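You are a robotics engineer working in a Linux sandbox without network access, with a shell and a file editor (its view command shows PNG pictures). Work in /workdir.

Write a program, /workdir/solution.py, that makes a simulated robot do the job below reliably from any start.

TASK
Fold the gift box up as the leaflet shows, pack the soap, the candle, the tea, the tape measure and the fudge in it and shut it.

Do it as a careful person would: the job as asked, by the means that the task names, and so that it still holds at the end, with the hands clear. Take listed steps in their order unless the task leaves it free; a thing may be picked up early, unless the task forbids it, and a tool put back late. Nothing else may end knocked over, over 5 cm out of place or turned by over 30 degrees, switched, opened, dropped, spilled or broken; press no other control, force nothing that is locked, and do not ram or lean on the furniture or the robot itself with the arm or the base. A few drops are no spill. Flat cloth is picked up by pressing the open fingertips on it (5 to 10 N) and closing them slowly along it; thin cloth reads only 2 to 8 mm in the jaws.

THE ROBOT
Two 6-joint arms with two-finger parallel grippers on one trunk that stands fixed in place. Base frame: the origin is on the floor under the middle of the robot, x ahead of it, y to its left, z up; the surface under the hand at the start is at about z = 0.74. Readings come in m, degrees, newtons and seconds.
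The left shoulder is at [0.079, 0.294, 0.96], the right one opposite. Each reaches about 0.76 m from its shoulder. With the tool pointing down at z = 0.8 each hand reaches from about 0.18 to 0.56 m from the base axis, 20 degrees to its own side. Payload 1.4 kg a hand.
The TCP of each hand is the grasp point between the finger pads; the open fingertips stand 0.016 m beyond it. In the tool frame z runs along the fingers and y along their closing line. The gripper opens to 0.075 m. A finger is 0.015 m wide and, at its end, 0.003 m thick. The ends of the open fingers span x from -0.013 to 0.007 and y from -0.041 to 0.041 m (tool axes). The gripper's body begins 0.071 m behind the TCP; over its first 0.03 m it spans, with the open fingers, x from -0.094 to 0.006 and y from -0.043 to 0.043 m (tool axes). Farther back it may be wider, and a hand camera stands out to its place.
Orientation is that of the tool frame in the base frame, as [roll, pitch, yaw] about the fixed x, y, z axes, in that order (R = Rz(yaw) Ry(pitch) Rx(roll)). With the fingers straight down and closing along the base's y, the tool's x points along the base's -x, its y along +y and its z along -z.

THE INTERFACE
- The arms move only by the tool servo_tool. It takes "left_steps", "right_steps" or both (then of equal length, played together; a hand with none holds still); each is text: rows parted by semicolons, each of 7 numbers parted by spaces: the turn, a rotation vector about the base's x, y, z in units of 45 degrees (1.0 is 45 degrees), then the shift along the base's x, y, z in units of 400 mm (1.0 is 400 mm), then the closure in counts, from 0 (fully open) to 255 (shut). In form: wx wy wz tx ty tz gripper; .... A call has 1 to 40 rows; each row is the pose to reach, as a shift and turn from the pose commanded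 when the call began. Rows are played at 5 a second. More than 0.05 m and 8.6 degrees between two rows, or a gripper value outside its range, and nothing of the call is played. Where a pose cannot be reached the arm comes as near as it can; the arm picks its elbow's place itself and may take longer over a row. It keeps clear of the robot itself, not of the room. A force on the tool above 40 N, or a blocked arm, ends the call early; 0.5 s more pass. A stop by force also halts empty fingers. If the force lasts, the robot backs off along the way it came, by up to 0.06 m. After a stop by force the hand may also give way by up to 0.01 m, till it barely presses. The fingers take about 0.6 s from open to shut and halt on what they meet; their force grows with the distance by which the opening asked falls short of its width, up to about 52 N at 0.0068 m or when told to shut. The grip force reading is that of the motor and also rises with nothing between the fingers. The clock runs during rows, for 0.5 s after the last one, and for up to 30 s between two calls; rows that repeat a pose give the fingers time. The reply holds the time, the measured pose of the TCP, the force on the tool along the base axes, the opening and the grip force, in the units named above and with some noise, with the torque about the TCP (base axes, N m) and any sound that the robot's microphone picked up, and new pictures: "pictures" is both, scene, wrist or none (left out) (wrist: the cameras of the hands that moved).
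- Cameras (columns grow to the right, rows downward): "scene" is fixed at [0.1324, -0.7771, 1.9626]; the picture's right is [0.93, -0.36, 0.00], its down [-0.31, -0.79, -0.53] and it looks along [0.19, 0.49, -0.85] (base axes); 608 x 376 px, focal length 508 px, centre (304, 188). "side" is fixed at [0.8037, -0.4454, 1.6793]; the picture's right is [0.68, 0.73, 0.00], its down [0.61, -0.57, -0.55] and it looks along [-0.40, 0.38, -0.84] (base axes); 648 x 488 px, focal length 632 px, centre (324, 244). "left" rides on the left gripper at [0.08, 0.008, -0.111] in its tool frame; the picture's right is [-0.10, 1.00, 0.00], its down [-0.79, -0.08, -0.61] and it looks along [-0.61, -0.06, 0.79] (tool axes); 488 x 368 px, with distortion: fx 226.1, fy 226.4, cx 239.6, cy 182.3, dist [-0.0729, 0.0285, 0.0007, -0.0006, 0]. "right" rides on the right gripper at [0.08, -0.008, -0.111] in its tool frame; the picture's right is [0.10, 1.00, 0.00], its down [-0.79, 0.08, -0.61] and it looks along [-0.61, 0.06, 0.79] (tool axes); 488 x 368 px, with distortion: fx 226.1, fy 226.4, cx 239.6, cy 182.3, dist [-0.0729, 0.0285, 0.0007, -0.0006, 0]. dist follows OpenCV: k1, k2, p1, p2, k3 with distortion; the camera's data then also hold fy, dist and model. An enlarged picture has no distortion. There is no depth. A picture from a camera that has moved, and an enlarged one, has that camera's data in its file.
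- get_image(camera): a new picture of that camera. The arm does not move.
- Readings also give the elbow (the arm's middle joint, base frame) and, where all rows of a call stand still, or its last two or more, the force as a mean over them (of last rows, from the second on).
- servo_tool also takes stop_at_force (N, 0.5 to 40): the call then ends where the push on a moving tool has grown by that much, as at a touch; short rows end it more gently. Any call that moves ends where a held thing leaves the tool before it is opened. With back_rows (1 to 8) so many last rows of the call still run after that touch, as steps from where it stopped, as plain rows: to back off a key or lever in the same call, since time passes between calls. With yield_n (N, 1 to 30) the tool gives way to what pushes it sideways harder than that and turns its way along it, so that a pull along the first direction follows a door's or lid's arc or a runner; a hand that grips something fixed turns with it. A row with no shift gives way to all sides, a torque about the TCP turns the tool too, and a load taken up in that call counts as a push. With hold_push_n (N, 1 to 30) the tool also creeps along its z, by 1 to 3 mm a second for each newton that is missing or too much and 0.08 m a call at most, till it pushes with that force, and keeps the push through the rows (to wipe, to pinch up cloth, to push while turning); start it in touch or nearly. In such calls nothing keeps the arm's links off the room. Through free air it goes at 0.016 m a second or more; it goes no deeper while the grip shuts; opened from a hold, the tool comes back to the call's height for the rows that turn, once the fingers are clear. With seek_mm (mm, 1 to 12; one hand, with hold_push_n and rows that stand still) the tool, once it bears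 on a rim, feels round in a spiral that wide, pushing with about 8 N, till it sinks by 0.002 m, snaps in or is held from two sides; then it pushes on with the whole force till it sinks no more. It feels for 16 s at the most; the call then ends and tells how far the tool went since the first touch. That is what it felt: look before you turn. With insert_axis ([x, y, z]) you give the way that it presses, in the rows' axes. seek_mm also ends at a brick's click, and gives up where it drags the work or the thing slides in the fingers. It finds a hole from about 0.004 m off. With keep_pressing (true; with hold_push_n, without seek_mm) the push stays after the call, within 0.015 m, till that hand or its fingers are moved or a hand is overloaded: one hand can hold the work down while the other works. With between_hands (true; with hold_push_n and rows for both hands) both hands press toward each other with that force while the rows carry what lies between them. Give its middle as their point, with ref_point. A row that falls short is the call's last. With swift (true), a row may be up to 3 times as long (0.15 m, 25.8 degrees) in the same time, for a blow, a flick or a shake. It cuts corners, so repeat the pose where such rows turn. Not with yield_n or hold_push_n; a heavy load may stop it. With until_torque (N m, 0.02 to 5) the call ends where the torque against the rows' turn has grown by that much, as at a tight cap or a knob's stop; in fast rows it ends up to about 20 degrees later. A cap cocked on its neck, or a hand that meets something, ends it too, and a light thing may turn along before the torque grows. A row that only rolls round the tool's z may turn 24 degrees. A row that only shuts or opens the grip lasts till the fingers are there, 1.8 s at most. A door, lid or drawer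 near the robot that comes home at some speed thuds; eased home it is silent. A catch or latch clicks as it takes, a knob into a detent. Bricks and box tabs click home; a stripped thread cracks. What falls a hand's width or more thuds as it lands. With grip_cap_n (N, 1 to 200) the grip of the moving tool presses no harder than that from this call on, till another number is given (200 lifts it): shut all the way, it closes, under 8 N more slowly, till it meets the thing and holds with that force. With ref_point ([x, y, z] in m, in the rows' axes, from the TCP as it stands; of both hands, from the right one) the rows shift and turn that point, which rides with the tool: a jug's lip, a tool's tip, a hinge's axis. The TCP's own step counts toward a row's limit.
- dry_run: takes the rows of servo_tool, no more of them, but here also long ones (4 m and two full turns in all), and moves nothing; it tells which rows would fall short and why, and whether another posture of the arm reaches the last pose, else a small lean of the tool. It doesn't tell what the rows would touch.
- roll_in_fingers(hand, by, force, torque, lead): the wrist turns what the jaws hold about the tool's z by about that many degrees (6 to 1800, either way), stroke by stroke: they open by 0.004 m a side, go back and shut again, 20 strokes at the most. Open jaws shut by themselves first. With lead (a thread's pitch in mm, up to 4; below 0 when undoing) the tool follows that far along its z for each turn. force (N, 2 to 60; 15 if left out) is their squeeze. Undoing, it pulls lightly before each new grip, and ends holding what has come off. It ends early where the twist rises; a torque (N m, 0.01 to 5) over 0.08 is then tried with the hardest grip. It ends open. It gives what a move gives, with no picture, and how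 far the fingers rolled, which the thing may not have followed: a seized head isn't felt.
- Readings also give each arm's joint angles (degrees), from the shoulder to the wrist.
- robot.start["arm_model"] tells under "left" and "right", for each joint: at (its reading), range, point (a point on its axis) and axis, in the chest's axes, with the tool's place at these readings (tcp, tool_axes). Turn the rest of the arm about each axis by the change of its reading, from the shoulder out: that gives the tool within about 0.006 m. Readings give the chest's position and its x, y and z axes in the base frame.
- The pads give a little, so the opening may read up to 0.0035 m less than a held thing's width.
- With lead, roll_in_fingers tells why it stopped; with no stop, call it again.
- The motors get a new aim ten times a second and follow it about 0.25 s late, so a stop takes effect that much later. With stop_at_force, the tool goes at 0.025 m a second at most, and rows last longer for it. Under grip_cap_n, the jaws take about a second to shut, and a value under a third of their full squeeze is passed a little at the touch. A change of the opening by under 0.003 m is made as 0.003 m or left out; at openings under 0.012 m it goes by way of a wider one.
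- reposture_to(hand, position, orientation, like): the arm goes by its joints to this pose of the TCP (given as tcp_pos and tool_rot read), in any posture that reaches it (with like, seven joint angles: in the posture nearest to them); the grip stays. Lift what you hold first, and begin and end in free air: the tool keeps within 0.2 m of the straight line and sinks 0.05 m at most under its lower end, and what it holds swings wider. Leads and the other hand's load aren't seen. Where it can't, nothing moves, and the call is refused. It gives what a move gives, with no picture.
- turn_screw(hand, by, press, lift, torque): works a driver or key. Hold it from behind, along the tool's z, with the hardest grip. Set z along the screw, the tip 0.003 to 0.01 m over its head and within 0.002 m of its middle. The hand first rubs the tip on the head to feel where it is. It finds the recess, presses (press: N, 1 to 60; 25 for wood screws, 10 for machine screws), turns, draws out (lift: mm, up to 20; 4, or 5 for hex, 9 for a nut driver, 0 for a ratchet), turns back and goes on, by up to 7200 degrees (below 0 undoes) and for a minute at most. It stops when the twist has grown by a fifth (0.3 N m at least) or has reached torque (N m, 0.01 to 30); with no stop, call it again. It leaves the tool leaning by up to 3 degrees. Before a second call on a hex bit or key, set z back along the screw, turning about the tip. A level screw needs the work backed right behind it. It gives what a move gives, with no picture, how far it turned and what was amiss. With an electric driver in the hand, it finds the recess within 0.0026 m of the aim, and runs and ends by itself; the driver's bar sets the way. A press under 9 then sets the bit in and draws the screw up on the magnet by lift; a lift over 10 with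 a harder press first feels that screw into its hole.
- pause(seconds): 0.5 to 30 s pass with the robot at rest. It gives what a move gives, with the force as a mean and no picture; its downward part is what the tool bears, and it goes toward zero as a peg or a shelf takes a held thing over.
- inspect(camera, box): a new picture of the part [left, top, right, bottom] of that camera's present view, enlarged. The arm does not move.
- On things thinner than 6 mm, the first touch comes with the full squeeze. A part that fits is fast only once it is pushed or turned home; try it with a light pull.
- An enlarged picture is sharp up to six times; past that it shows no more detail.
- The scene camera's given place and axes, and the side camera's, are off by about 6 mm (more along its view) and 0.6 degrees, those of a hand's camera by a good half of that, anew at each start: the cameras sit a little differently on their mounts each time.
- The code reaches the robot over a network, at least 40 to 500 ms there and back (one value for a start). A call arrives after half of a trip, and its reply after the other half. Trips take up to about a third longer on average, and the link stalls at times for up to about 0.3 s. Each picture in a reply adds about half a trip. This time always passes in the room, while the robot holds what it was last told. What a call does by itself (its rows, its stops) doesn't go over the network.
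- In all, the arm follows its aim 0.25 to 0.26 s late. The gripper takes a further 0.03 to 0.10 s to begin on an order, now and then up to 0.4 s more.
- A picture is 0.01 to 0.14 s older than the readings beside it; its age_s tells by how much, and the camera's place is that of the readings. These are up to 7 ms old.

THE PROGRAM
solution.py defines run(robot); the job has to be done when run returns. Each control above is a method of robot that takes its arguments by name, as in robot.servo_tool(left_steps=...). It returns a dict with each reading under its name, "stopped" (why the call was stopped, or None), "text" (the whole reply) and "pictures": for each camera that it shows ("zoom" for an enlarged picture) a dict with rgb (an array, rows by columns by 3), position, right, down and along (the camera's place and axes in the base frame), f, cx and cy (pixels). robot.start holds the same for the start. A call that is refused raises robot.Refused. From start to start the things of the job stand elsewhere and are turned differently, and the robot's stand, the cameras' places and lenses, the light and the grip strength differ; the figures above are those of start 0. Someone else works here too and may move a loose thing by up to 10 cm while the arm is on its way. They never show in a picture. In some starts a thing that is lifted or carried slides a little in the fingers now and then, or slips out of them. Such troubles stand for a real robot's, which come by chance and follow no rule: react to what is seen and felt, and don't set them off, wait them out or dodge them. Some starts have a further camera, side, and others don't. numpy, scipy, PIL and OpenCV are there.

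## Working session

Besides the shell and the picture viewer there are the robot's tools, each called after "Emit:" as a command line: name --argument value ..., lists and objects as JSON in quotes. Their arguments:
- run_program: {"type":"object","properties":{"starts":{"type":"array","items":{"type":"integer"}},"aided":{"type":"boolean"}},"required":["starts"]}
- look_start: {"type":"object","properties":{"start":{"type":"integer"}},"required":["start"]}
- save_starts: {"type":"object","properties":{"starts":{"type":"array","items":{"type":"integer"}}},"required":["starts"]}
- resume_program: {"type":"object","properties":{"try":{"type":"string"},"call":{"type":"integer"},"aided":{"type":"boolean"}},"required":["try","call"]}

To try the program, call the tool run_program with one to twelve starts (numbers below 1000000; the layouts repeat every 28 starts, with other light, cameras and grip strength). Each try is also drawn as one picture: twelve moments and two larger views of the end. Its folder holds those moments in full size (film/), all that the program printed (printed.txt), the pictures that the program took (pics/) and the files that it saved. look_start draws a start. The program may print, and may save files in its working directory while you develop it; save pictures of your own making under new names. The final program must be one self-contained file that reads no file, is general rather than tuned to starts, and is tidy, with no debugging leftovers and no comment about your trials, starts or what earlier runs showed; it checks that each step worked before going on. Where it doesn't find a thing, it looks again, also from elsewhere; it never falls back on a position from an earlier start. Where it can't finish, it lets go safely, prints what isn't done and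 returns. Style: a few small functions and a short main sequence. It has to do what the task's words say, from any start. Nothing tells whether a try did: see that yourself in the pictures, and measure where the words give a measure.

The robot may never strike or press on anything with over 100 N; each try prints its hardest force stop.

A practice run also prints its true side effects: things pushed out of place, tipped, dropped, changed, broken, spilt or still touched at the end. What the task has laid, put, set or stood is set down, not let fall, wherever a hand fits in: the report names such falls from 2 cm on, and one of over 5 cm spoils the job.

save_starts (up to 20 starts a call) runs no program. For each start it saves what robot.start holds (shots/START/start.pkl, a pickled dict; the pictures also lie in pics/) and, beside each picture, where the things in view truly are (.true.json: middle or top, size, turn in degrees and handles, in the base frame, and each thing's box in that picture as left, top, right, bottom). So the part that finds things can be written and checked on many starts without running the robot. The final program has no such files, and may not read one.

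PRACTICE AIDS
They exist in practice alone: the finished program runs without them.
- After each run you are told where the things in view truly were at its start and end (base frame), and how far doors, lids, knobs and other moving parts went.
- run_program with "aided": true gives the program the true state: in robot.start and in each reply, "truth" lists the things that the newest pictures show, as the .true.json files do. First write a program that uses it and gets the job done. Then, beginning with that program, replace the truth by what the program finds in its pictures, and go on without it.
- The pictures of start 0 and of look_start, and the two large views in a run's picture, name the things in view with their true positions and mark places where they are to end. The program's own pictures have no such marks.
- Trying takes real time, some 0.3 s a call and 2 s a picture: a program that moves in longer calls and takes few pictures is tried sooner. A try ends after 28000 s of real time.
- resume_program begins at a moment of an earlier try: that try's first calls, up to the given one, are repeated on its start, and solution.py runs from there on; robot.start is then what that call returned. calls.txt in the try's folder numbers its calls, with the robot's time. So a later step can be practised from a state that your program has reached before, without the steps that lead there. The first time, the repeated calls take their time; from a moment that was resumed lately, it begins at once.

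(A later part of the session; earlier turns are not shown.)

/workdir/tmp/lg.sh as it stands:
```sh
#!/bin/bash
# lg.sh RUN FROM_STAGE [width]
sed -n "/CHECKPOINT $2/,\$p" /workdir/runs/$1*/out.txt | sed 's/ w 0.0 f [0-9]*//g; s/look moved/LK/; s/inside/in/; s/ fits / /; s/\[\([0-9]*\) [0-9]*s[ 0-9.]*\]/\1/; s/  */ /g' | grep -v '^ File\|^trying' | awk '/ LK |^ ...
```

```bash
cd /workdir && tmp/lg.sh 074_start12 clear 250 | head -70
```

```text
CHECKPOINT clear 108
 ;113 pressed LS in 12 to 40 lean 30 | l -108,-4,6 d 4,-4,4 F -1,-0,27 w 75.0 f 0 ;114 closed | l -107,-3,7 d 5,-3,4 F 3,-1,26 w 62.4 f 16 ;115 top LS=11.7 | l -103,-1,22 d -3,-1,3 F -5,-1,14 w 43.5 f 0
119 LK -1,0,0 374/0 err -1,-0,0.2 LS=11.7(-0.8)
 ;124 pressed LS in 19 to 63 lean 38 | l -103,42,7 d 3,-3,4 F 1,-1,26 w 74.3 f 0 ;125 closed LS=12.6 | l -100,42,8 d 2,-3,5 F -1,1,20 w 67.5 f 12 ;126 top LS=63.2 | l -93,44,29 d -2,-1,6 F -3,1,16 w 55.9 f 0
130 LK -0,0,0 355/0 err -1,0,0.1 LS=29.8(-0.8)
 ;135 pressed LS in 23 to 75 lean 29 | l -95,-5,7 d 6,-5,4 F -1,-1,25 w 74.1 f 0 ;136 closed LS=31.8 | l -94,-4,8 d 3,-4,5 F -1,-0,18 w 67.3 f 9 ;137 top LS=73.3 | l -88,-3,24 d -1,-3,6 F -4,-0,16 w 53.7 f 0
141 LK 0,-0,-0 360/0 err -1,-0,0.3 LS=36.3(-0.4)
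 ;146 pressed LS in 26 to 120 lean 30 | l -98,43,5 d 0,-2,2 F -0,1,25 w 74.5 f 0 ;147 closed LS=41.1 | l -92,43,5 d 2,-2,2 F 1,-1,18 w 61.9 f 5 ;148 top LS=114.5 | l -79,45,16 d -9,-0,6 F -5,0,11 w 20.1 f 0
152 LK 7,1,0 403/2 err -2,-1,0.0 LS=60.0(+0.2)
 ;157 pressed LS in 41 to 137 lean 30 | l -79,-1,5 d 3,-1,2 F -1,0,24 w 74.5 f 0 ;158 closed LS=64.6 | l -74,-2,5 d 5,-2,2 F -1,-0,20 w 62.4 f 0 ;159 top LBE=-2.0 LFE=-2.0 LS=136.2 | l -63,1,19 d -5,1,7 F -5,1,10 w 26.4 f 4
163 LK 7,1,0 369/2 err 0,-0,-0.0 LS=74.2(-1.8)
 ;168 pressed LS in 51 to 156 lean 30 LBE=-1.2 LFE=-1.1 | l -72,-1,5 d 1,-1,2 F -0,0,24 w 74.0 f 0 ;169 closed LS=77.7 | l -66,-1,5 d 3,-1,2 F -1,1,20 w 61.0 f 0 ;170 top LBE=-7.9 LFE=-7.7 LS=140.2 | l -58,1,20 d -11,1,9 F -2,0,16 w 23.1 f 4
174 LK 7,1,0 402/18 err -0,-0,0.4 LS=80.2(-2.0) LBE=0.2(+1.0) LFE=0.1(+90.9)!
 ;178 pressed LS in 56 to 155 lean 30 | l -68,-2,5 d 0,-2,2 F -1,1,25 w 73.1 f 0 ;179 closed LS=81.2 | l -63,-1,5 d 2,-1,2 F -1,-1,19 w 61.0 f 0 ;180 top LBE=-8.6 LFE=-8.4 LS=140.5 | l -54,1,20 d -11,1,8 F -3,1,13 w 26.0 f 5
184 LK 9,1,0 359/12 err -0,-0,0.8 LS=81.8(-2.2) LBE=-1.3(+1.7) LFE=-1.3(-0.4)
spot [0.381 0.207] 156 score 11.4 (here -99.0)
lead 11/11 by left -92,-50,30
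 ;187 led LS=79.5 | l -138,-40,30 d -0,1,-0 F 3,-1,0 w 2.0 f 55
190 LK -0,2,0 282/6 err 2,1,0.5
 ;195 pressed RS in 12 to 39 lean 29 | l 118,-38,3 d 6,7,0 F 3,-2,26 w 74.8 f 0 ;196 closed | l 107,-39,4 d -5,6,1 F -0,-1,25 w 52.9 f 16 ;197 top RS=33.1 | l 109,-40,20 d 9,5,1 F 5,0,21 w 44.9 f 5
201 LK -4,0,-0 305/2 err -0,1,0.3 RS=10.5(+1.9)
 ;206 pressed RS in 19 to 54 lean 30 | l 113,5,4 d 8,5,1 F 1,-1,27 w 74.1 f 0 ;207 closed | l 104,4,6 d 3,4,3 F 2,-0,24 w 61.4 f 0 ;208 top | l 103,4,24 d 9,4,4 F 4,0,22 w 59.3 f 0
212 LK -1,-0,0 311/3 err -1,0,0.3 RS=10.5(+3.2) RFE=0.3(-3.0) RBE=0.4(-3.8)
 ;217 pressed RS in 19 to 56 lean 30 | l 115,8,3 d 10,8,0 F 2,-2,27 w 74.8 f 0 ;218 closed | l 104,4,6 d 3,4,3 F 1,-1,25 w 62.6 f 0 ;219 top | l 103,4,23 d 9,4,4 F 5,1,23 w 57.5 f 0
223 LK -0,-0,-0 306/2 err -1,1,0.3 RS=10.5(+4.3) RBE=0.4(-4.7) RFE=0.3(-3.5)
 ;228 pressed RS in 19 to 57 lean 30 | l 112,6,3 d 7,6,0 F 2,-1,27 w 74.8 f 0 ;229 closed | l 103,4,6 d 2,4,3 F 1,-1,25 w 62.6 f 0 ;230 top | l 101,3,23 d 8,3,4 F 4,1,22 w 57.5 f 0
234 LK -0,-0,-0 305/2 err -1,1,0.2 RS=10.5(+3.2) RFE=0.3(-3.3) RBE=0.4(-5.2)
 ;239 pressed RS in 19 to 56 lean 30 | l 112,7,4 d 7,7,1 F 2,-2,26 w 74.6 f 0 ;240 closed | l 103,6,6 d 2,6,3 F 2,-1,24 w 62.1 f 0 ;241 top | l 101,6,23 d 8,6,3 F 4,0,22 w 56.1 f 0
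245 LK -0,-0,0 312/3 err -1,1,0.2 RS=10.5(+4.0) RBE=0.4(-5.6) RFE=0.3(-3.6)
 ;250 pressed RS in 19 to 56 lean 30 | l 108,5,4 d 3,5,1 F 2,-0,26 w 74.6 f 0 ;251 closed RS=12.0 | l 101,2,6 d -0,2,3 F 3,-1,25 w 65.5 f 14 ;252 top RS=52.6 | l 99,2,23 d 5,2,4 F 5,0,21 w 58.7 f 6
256 LK 1,0,-0 295/2 err -1,1,0.2 RS=23.4(+0.9) RBE=0.4(-5.8)
 ;261 pressed RS in 22 to 70 lean 30 | l 109,7,4 d 6,7,1 F 1,-1,27 w 74.8 f 0 ;262 closed | l 99,4,6 d 1,4,3 F 2,-1,25 w 61.9 f 11 ;263 top RS=62.4 | l 98,4,23 d 8,4,4 F 5,1,22 w 54.2 f 4
267 LK 0,-0,-0 311/2 err -1,1,0.2 RS=29.3(-2.3) RBE=0.4(-5.4)
 ;272 pressed RS in 23 to 73 lean 30 | l 110,6,4 d 8,6,1 F 2,-1,28 w 74.6 f 0 ;273 closed | l 101,4,6 d 3,4,3 F 2,-2,25 w 61.9 f 0 ;274 top RS=56.6 | l 101,4,23 d 13,4,5 F 6,0,23 w 54.2 f 4
278 LK -0,-0,-0 309/2 err 0,1,0.2 RS=29.1(-2.7) RBE=0.4(-4.9)
 ;283 pressed RS in 22 to 72 lean 30 | l 110,7,4 d 8,7,1 F 0,-1,28 w 74.5 f 0 ;284 closed | l 100,5,6 d 3,5,3 F 2,-2,26 w 61.5 f 0 ;285 top RS=56.5 | l 100,5,23 d 12,5,4 F 5,0,23 w 54.1 f 4
289 LK 0,-0,0 309/2 err 0,1,0.2 RS=29.3(-2.3) RBE=0.4(-4.8)
 ;294 pressed RS in 23 to 72 lean 30 | l 106,3,4 d 4,3,1 F 1,-0,26 w 74.5 f 0 ;295 closed | l 97,2,6 d -0,2,3 F 0,-1,25 w 62.6 f 16 ;296 top RS=71.1 | l 95,2,22 d 7,2,3 F 5,-0,22 w 52.5 f 0
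300 LK 0,-0,-0 292/1 err -1,1,0.2 RS=34.6(-4.0) RBE=0.4(-4.4)
 ;305 pressed RS in 24 to 76 lean 29 | l 107,7,4 d 7,7,1 F 1,-1,26 w 74.8 f 0 ;306 closed | l 98,4,6 d 2,4,3 F 3,-2,25 w 62.1 f 0 ;307 top RS=65.6 | l 97,4,21 d 11,4,4 F 5,-1,24 w 52.5 f 0
311 LK 0,-0,-0 301/2 err -1,1,0.1 RS=34.7(-6.0)! RBE=0.3(-4.1)
 ;316 pressed RS in 26 to 84 lean 29 | l 104,7,5 d 6,7,2 F 1,0,25 w 74.5 f 0 ;317 closed | l 95,4,7 d 1,4,4 F 3,-2,24 w 61.7 f 0 ;318 top RS=73.1 | l 95,4,21 d 12,4,4 F 5,1,22 w 47.9 f 0
322 LK -1,-0,-0 261/1 err -1,1,-0.2 RS=37.6(-7.7)! RBE=0.3(-3.4)
 ;327 pressed RS in 27 to 118 lean 30 | l 100,2,3 d 3,2,0 F 2,-1,26 w 74.6 f 0 ;328 closed RS=44.2 | l 91,1,5 d -2,1,2 F 1,-1,23 w 61.5 f 4 ;329 top RS=120.4 | l 75,1,14 d 4,1,4 F 5,-3,22 w 22.3 f 0
333 LK -2,-0,-0 243/5 err -3,1,-0.3 RS=63.1(-5.4) RBE=0.3(-3.2) LS=79.3(+3.6)
 ; NOTE 338 left hand out of reach, approached as far as the arm can: row 10 (row 10: the arm would meet the robot's body; short by 0.004 m and 1.0 degrees)
341 LK -2,-1,0 262/3 err -4,0,-0.3 RS=63.1(-4.7) LS=79.3(+3.2)
TROUBLE the RS does not stay up
```

```bash
cd /workdir && tmp/lg.sh 074_start1/ clear 230 2>/dev/null | head -5; sed -n "/CHECKPOINT clear/,\$p" runs/074_start1/out.txt | sed 's/ w 0.0 f [0-9]*//g; s/look moved/LK/; s/inside/in/; s/ fits / /; s/  */ /g' | cut -c1-150 | head -120
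```

```text
CHECKPOINT clear 113
[119 264s] pressed RS in 12 to 40 lean 30 | r 110,2,6 d -2,2,4 F 1,1,26 w 75.0 f 0
[120 272s] closed | r 107,-0,8 d -5,-0,5 F 0,2,27 w 61.1 f 14
[121 276s] top RS=35.6 | r 113,-1,24 d 13,-1,5 F 7,1,20 w 45.1 f 7
[125 280s 0.4] LK -1,0,-1 310/4 err 1,-0,-0.5 RS=12.5(-0.5)
[130 290s] pressed RS in 19 to 65 lean 38 | r 104,47,6 d -2,2,3 F 0,2,27 w 74.1 f 0
[131 292s] closed RS=13.9 | r 100,44,8 d -1,-1,5 F 1,2,25 w 67.0 f 8
[132 296s] top RS=66.8 | r 93,44,29 d 3,-1,6 F 3,1,24 w 54.6 f 0
[136 301s 0.4] LK 1,-0,-0 302/7 err 2,-1,-0.1 RS=31.8(-0.2)
[141 311s] pressed RS in 24 to 91 lean 37 | r 98,46,8 d -2,1,5 F 1,2,27 w 74.3 f 0
[142 313s] closed RS=38.6 | r 92,45,7 d -4,0,4 F 0,3,25 w 61.9 f 5
[143 318s] top RS=93.6 | r 84,44,26 d 2,-1,7 F 1,-1,24 w 44.5 f 0
[147 323s 0.3] LK 1,-0,-0 280/1 err 2,-1,-0.0 RS=49.7(-0.0)
[152 333s] pressed RS in 34 to 120 lean 30 | r 87,47,7 d -2,2,4 F 1,3,28 w 75.0 f 0
[153 335s] closed RS=53.5 | r 82,46,8 d -4,1,5 F 1,3,26 w 62.6 f 1
[154 340s] top RS=121.0 | r 67,46,18 d 1,1,6 F 5,2,25 w 28.8 f 0
[158 346s 0.4] LK -2,-0,-0 379/3 err 0,-1,-0.1 RS=63.5(-1.6)
[163 356s] pressed RS in 43 to 139 lean 30 | r 79,50,7 d -3,5,4 F 1,2,28 w 74.8 f 0
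[164 358s] closed RS=69.9 | r 72,48,8 d -5,3,5 F 1,3,25 w 60.1 f 0
[165 364s] top RBE=-8.7 RFE=-8.7 RS=138.8 | r 61,48,18 d 4,3,6 F 5,1,25 w 28.1 f 5
[169 370s 0.4] LK -0,-0,0 380/4 err -0,-1,-0.1 RS=75.8(-1.5) RBE=0.1(-0.2) RFE=0.1(-0.9)
[174 380s] pressed RS in 52 to 155 lean 30 | r 69,49,7 d -2,4,4 F 2,0,29 w 75.0 f 0
[175 382s] closed RS=81.6 | r 63,47,8 d -5,2,5 F 2,2,26 w 60.3 f 0
[176 388s] top RBE=-28.0 RFE=-28.0 RS=147.0 | r 56,46,19 d 10,1,8 F 4,2,24 w 25.0 f 5
[180 394s 0.6] LK -0,-0,0 380/7 err -0,-1,-0.1 RS=82.8(-1.5) RBE=-10.3(+0.2) RFE=-10.3(-0.4)
spot [0.377 0.007] 156 score 12.0 (here 3.6)
lead 11/11 by left 91,50,30
[184 416s] led RS=81.2 | l 70,135,31 d -2,-0,0 F 1,-0,1 w 2.1 f 52
[187 419s 0.7] LK -3,-0,-0 362/13 err -2,0,0.0
[193 438s] pressed LS in 12 to 41 lean 30 | r -106,48,7 d 6,3,4 F -0,2,29 w 75.0 f 0
[194 446s] closed | r -103,47,6 d 9,2,4 F 1,1,29 w 61.9 f 14
[195 449s] top | r -94,44,22 d 6,-1,3 F -2,-0,18 w 42.6 f 0
[199 454s 0.4] LK 0,-1,0 419/4 err 0,-0,-0.3 LS=0.1(-1.2)
[204 464s] pressed LS in 12 to 41 lean 30 | r -107,49,7 d 5,4,5 F 1,2,29 w 73.9 f 0
[205 471s] closed | r -103,51,6 d 9,6,3 F 1,1,29 w 63.6 f 14
[206 475s] top LS=13.2 | r -103,48,22 d -3,3,3 F -3,0,16 w 44.7 f 0
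[210 480s 0.5] LK 2,0,-0 415/5 err 1,-1,-0.2 LS=13.2(-1.4)
[215 490s] pressed LS in 19 to 64 lean 38 | r -103,45,8 d 2,0,5 F 1,3,29 w 74.5 f 0
[216 491s] closed LS=14.2 | r -100,45,8 d 2,-0,5 F 0,0,20 w 66.1 f 10
[217 496s] top LS=62.3 | r -94,45,30 d -3,-0,7 F -2,2,22 w 55.4 f 0
[221 500s 0.4] LK 0,-0,-0 401/6 err 1,0,-0.3 LS=28.8(-2.8)
[226 510s] pressed LS in 22 to 82 lean 37 | r -101,45,7 d 1,-0,4 F 0,2,27 w 74.5 f 0
[227 512s] closed LS=30.4 | r -97,43,8 d 1,-2,5 F 1,-0,20 w 63.0 f 8
[228 517s] top LS=78.3 | r -91,44,28 d -6,-1,7 F -1,1,21 w 49.3 f 0
[232 521s 0.4] LK 1,-0,-0 400/7 err 1,-1,-0.2 LS=38.0(-4.9)
[237 532s] pressed LS in 25 to 82 lean 30 | r -96,1,7 d 3,1,4 F 2,0,29 w 75.0 f 0
[238 534s] closed LS=42.4 | r -91,1,8 d 4,1,5 F -0,1,21 w 62.2 f 3
[239 538s] top LS=87.5 | r -84,-1,24 d -0,-1,6 F -2,-0,18 w 47.7 f 0
[243 543s 0.4] LK -0,1,0 400/3 err 1,0,0.2 LS=43.9(-0.8)
[248 553s] pressed LS in 30 to 117 lean 30 | r -90,2,8 d 4,2,5 F -0,1,28 w 75.0 f 0
[249 555s] closed LS=53.7 | r -83,2,8 d 6,2,5 F -0,0,21 w 61.3 f 2
[250 561s] top LS=119.1 | r -70,-0,19 d -0,-0,7 F -4,0,16 w 27.5 f 0
[254 567s 0.4] LK -1,0,0 398/3 err -0,0,0.2 LS=62.9(+1.4)
[259 577s] pressed LS in 44 to 141 lean 30 | r -76,3,8 d 4,3,5 F 0,1,28 w 73.9 f 0
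[260 579s] closed LS=71.1 | r -70,3,8 d 5,3,5 F 0,-0,22 w 60.7 f 1
[261 585s] top LBE=-8.1 LFE=-8.1 LS=138.5 | r -60,2,21 d -5,2,9 F -2,2,24 w 27.7 f 4
[265 591s 0.4] LK 0,-1,-0 378/4 err 0,-0,0.2 LS=75.0(+1.4) LBE=-0.1(-3.1) LFE=-0.1(+0.1)
[270 601s] pressed LS in 54 to 157 lean 30 | r -68,-1,8 d 2,-1,5 F 1,3,29 w 74.5 f 0
[271 602s] closed LS=81.6 | r -61,-1,8 d 5,-1,5 F -1,-1,21 w 60.9 f 1
[272 609s] top LBE=-20.3 LFE=-20.2 LS=144.6 | r -57,-1,21 d -13,-1,10 F -2,0,21 w 24.6 f 6
[276 615s 0.4] LK 3,-1,0 378/7 err 1,0,0.4 LS=81.6(+1.1) LBE=-6.7(+4.0) LFE=-6.6(+1.0)
CHECKPOINT sides 276
[276 615s] pin at [(-0.03, 0.17, 0)]: [-1.069 0.042] 
[282 633s] holds RFE | l 93,-129,27 d -1,2,2 F 1,-0,0 w 17.2 f 0 | r -29,172,5 d 1,2,2 F -1,1,20 w 60.1 f 0
[283 641s] top RFE=160.8 RS=90.2 | l 73,-51,27 d 1,-4,2 F -1,-1,0 w 2.3 f 28 | r -28,172,5 d 2,2,2 F -1,0,20 w 60.1 f 0
[287 647s 0.5] LK -0,1,0 283/39 err 0,1,-0.0 RFE=89.2(-3.4) LBE=-6.7(+3.2) RS=83.0(-1.8)
[290 656s] holds LFE | l -92,-133,25 d -1,-1,-0 F -2,0,-0 w 14.1 f 0 | r -28,171,5 d 2,2,2 F -2,1,20 w 60.1 f 0
[291 665s] top LFE=149.1 LS=88.8 | l -66,-53,26 d 6,-7,1 F -4,-0,0 w 4.6 f 23 | r -28,171,5 d 2,2,2 F -1,1,21 w 60.1 f 0
[295 671s 0.4] LK -1,-0,-0 312/3 err -1,1,0.1 LFE=84.2(-1.7) LS=81.8(+0.1) RFE=89.2(-3.8)
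[298 678s] holds LFE | l -45,-97,25 d -2,-3,0 F -1,0,0 w 9.7 f 0 | r -27,171,5 d 2,2,2 F -2,1,20 w 60.1 f 0
[299 683s] top BW=-7.2 FW=1.5 LFE=149.0 LID=5.7 LS=85.3 | l -64,-53,23 d 8,-6,-2 F -3,1,0 w 4.2 f 23 | r -27,171,5 d 2,2,2 F -2,1,20 w 60.1 f 0
[303 688s 0.4] LK 1,-0,0 317/6 err -1,2,0.1 LFE=87.5(-2.0) LID=0.1(+1.3) BW=-0.1(-1.2) LS=81.8(+0.1) RFE=89.2(-4.2)
spot [0.345 0.007] -156 score 12.0 (here -99.0)
lead 9/11 by right -91,50,30
[309 716s] led | r -78,-6,28 d 1,2,-2 F 2,2,0 w 2.1 f 52
[312 718s 0.7] LK 4,-0,-1 373/5 err 4,-3,0.2
[313 727s] pin at [(-0.03, -0.17, 0)]: [2.226 0.063] 
[319 747s] holds RBE FW=-0.0 | l -27,-168,6 d 3,2,3 F 1,2,20 w 59.8 f 0 | r 91,132,26 d -2,1,1 F 2,-0,1 w 17.2 f 0
[320 755s] top RBE=164.0 RS=90.0 | l -28,-169,6 d 2,1,3 F 1,2,22 w 59.8 f 0 | r 71,45,26 d -3,-0,1 F -2,-1,0 w 2.3 f 24
[324 761s 0.5] LK -8,2,-0 240/24 err -4,-1,0.2 RBE=90.9(+1.0) LFE=87.5(-4.5) RS=83.2(+0.3)
[327 772s] holds LBE FW=-2.5 IW=0.8 LBE=-8.3 LS=89.1 WT=1.1 | l -19,-170,6 d 3,1,3 F 1,2,21 w 59.8 f 0 | r -90,133,25 d 3,2,0 F -2,-1,-1 w 2.5 f 22
[328 780s] top FW=-0.0 IW=0.1 LBE=152.7 LS=88.3 WT=-0.1 | l -19,-170,6 d 3,1,3 F 1,1,21 w 59.8 f 0 | r -64,48,26 d 10,2,1 F -3,-0,-0 w 4.4 f 24
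[332 786s 0.4] LK 4,-0,0 237/1 err 1,-1,-0.6 LBE=85.5(-0.3) LS=82.0(-0.3)
[335 792s] holds LBE | l -24,-170,6 d 3,1,3 F 2,1,22 w 60.1 f 0 | r -42,93,24 d 1,1,-1 F -2,-2,-1 w 17.0 f 0
[336 798s] top BW=2.0 FW=-9.1 IW=3.5 LBE=149.0 LS=85.6 WT=3.5 | l -24,-170,6 d 3,1,3 F 1,1,21 w 59.8 f 0 | r -60,48,22 d 14,2,-3 F -1,-1,-0 w 4.4 f 22
[340 803s 0.4] LK 4,-1,-1 213/0 err 1,-1,0.3 IW=-0.1(+0.8) LBE=87.1(-0.3) FW=-0.0(+0.0) LS=82.0(-0.9) RFE=89.0(-3.0)
CHECKPOINT ears 343
spot [0.388 0.012] 180 score 12.0 (here -99.0)
lead 11/11 by left -91,-50,30
[346 830s] led BW=-0.1 LS=80.8 WT=-0.0 | l -140,-21,29 d 1,1,-1 F 3,-2,0 w 2.1 f 52
[349 832s 0.7] LK -1,-1,-0 381/0 err -2,2,0.3
[354 845s] pressed IW in 12 to 40 lean 28 | l 1,-164,5 d 1,2,2 F 1,-2,28 w 74.5 f 0
[355 852s] closed | l 2,-162,5 d 2,4,2 F 2,-1,30 w 69.5 f 14
 NOTE 356 stopped in row 15 (left hand): the held thing left the tool; the commanded pose is now the measured one [0.2, -0.1, 5.4] [-0.2, -0.3, 0.3]
trying again: stopped in row 15 (left hand): the held thing left the tool;
[359 859s 0.4] LK 1,0,1 292/0 err 0,1,-0.2 IW=3.8(+0.8)
Traceback (most recent call last):
 File "solution.py", line 1954, in stages
 step(g); checkpoint(g, name)
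 ~~~~^^^
 File "solution.py", line 1576, in lock_front
 way = arrange(job, lambda: front_steps(job))[0]
 ~~~~~~~^^^^^^^^^^^^^^^^^^^^^^^^^^^^^^^
 File "solution.py", line 1228, in arrange
 ways, scores = zip(*(best(job, ways) for ways in steps()))
 ~~~~~^^
 File "solution.py", line 1576, in <lambda>
 way = arrange(job, lambda: front_steps(job))[0]
 ~~~~~~~~~~~^^^^^
 File "solution.py", line 1523, in front_steps
 rows = front.rolling(np.eye(4))[::-1] + front.lifting(np.eye(4)) * (job.angles['FW'] <= 30)
 ~~~~~~~~~~~~~~~~~~~~~~~~~^~~~~~~~~~~~~~~~~~~~~~~~~~
TypeError: can't multiply sequence by non-int of type 'numpy.bool'
```

```bash
cd /workdir && for d in runs/04[5-9]* runs/05* runs/06* runs/07[0-3]*; do n=$(wc -l < $d/calls.txt); f=$(grep -o '^\[[0-9]* ' $d/out.txt 2>/dev/null | head -1); echo "${d#runs/} $(date -r $d/solution.py +%H:%M:%S) $(date -r $d/calls.txt +%H:%M:%S) calls $n t $(tail -1 $d/calls.txt | cut -d' ' -f2) first $f"; done | awk '{k=substr($1,1,3); if (k!=p) print; p=k}'; head -3 runs/064*/calls.txt
```

```text
045_start8 20:08:19 00:00:00 calls 65 t 168.8 first [49 
046_start8 20:11:14 00:00:00 calls 257 t 573.6 first [49 
047_start8 20:22:02 00:00:00 calls 269 t 629.8 first [148 
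048_start8 20:35:33 00:00:00 calls 252 t 590.9 first [252 
049_start8 20:43:00 00:00:00 calls 300 t 740.1 first [253 
050_start8 20:47:52 00:00:00 calls 310 t 771.4 first [254 
051_start8 20:56:12 00:00:00 calls 442 t 1031.5 first [316 
052_start8 21:09:27 00:00:00 calls 361 t 855.1 first [322 
053_start8 21:13:42 00:00:00 calls 341 t 850.2 first [321 
054_start8 21:18:49 00:00:00 calls 336 t 838.9 first [321 
055_start8 21:21:49 00:00:00 calls 387 t 962.0 first [322 
056_start8 21:29:16 00:00:00 calls 505 t 1231.0 first [322 
057_start8 21:40:21 00:00:00 calls 570 t 1429.8 first [352 
058_start8 22:31:43 00:00:00 calls 451 t 1036.8 first 
059_start8 22:40:01 00:00:00 calls 385 t 949.7 first [385 
060_start8 22:41:44 00:00:00 calls 531 t 1359.5 first [385 
061_start8 22:55:59 00:00:00 calls 588 t 1462.3 first [536 
062_start8 23:09:17 00:00:00 calls 550 t 1420.7 first [542 
063_start8 23:11:36 00:00:00 calls 549 t 1413.4 first [545 
064_start8 23:21:49 00:00:00 calls 358 t 996.4 first [56 
065_start28 23:46:56 00:00:00 calls 5 t 37.9 first 
066_start12 00:01:26 00:00:00 calls 54 t 117.0 first 
067_start12 00:06:33 00:00:00 calls 81 t 185.4 first 
068_start10 00:25:28 00:00:00 calls 158 t 389.5 first [40 
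069_start0 00:45:56 00:00:00 calls 119 t 305.9 first [40 
070_start8 00:55:06 00:00:00 calls 100 t 228.4 first 
071_start9 00:59:41 00:00:00 calls 108 t 208.4 first 
072_start8 01:03:45 00:00:00 calls 114 t 254.0 first [105 
073_start5 01:09:10 00:00:00 calls 77 t 136.0 first [45 
1 3.6 s servo_tool
2 6.3 s servo_tool
3 7.4 s servo_tool
```

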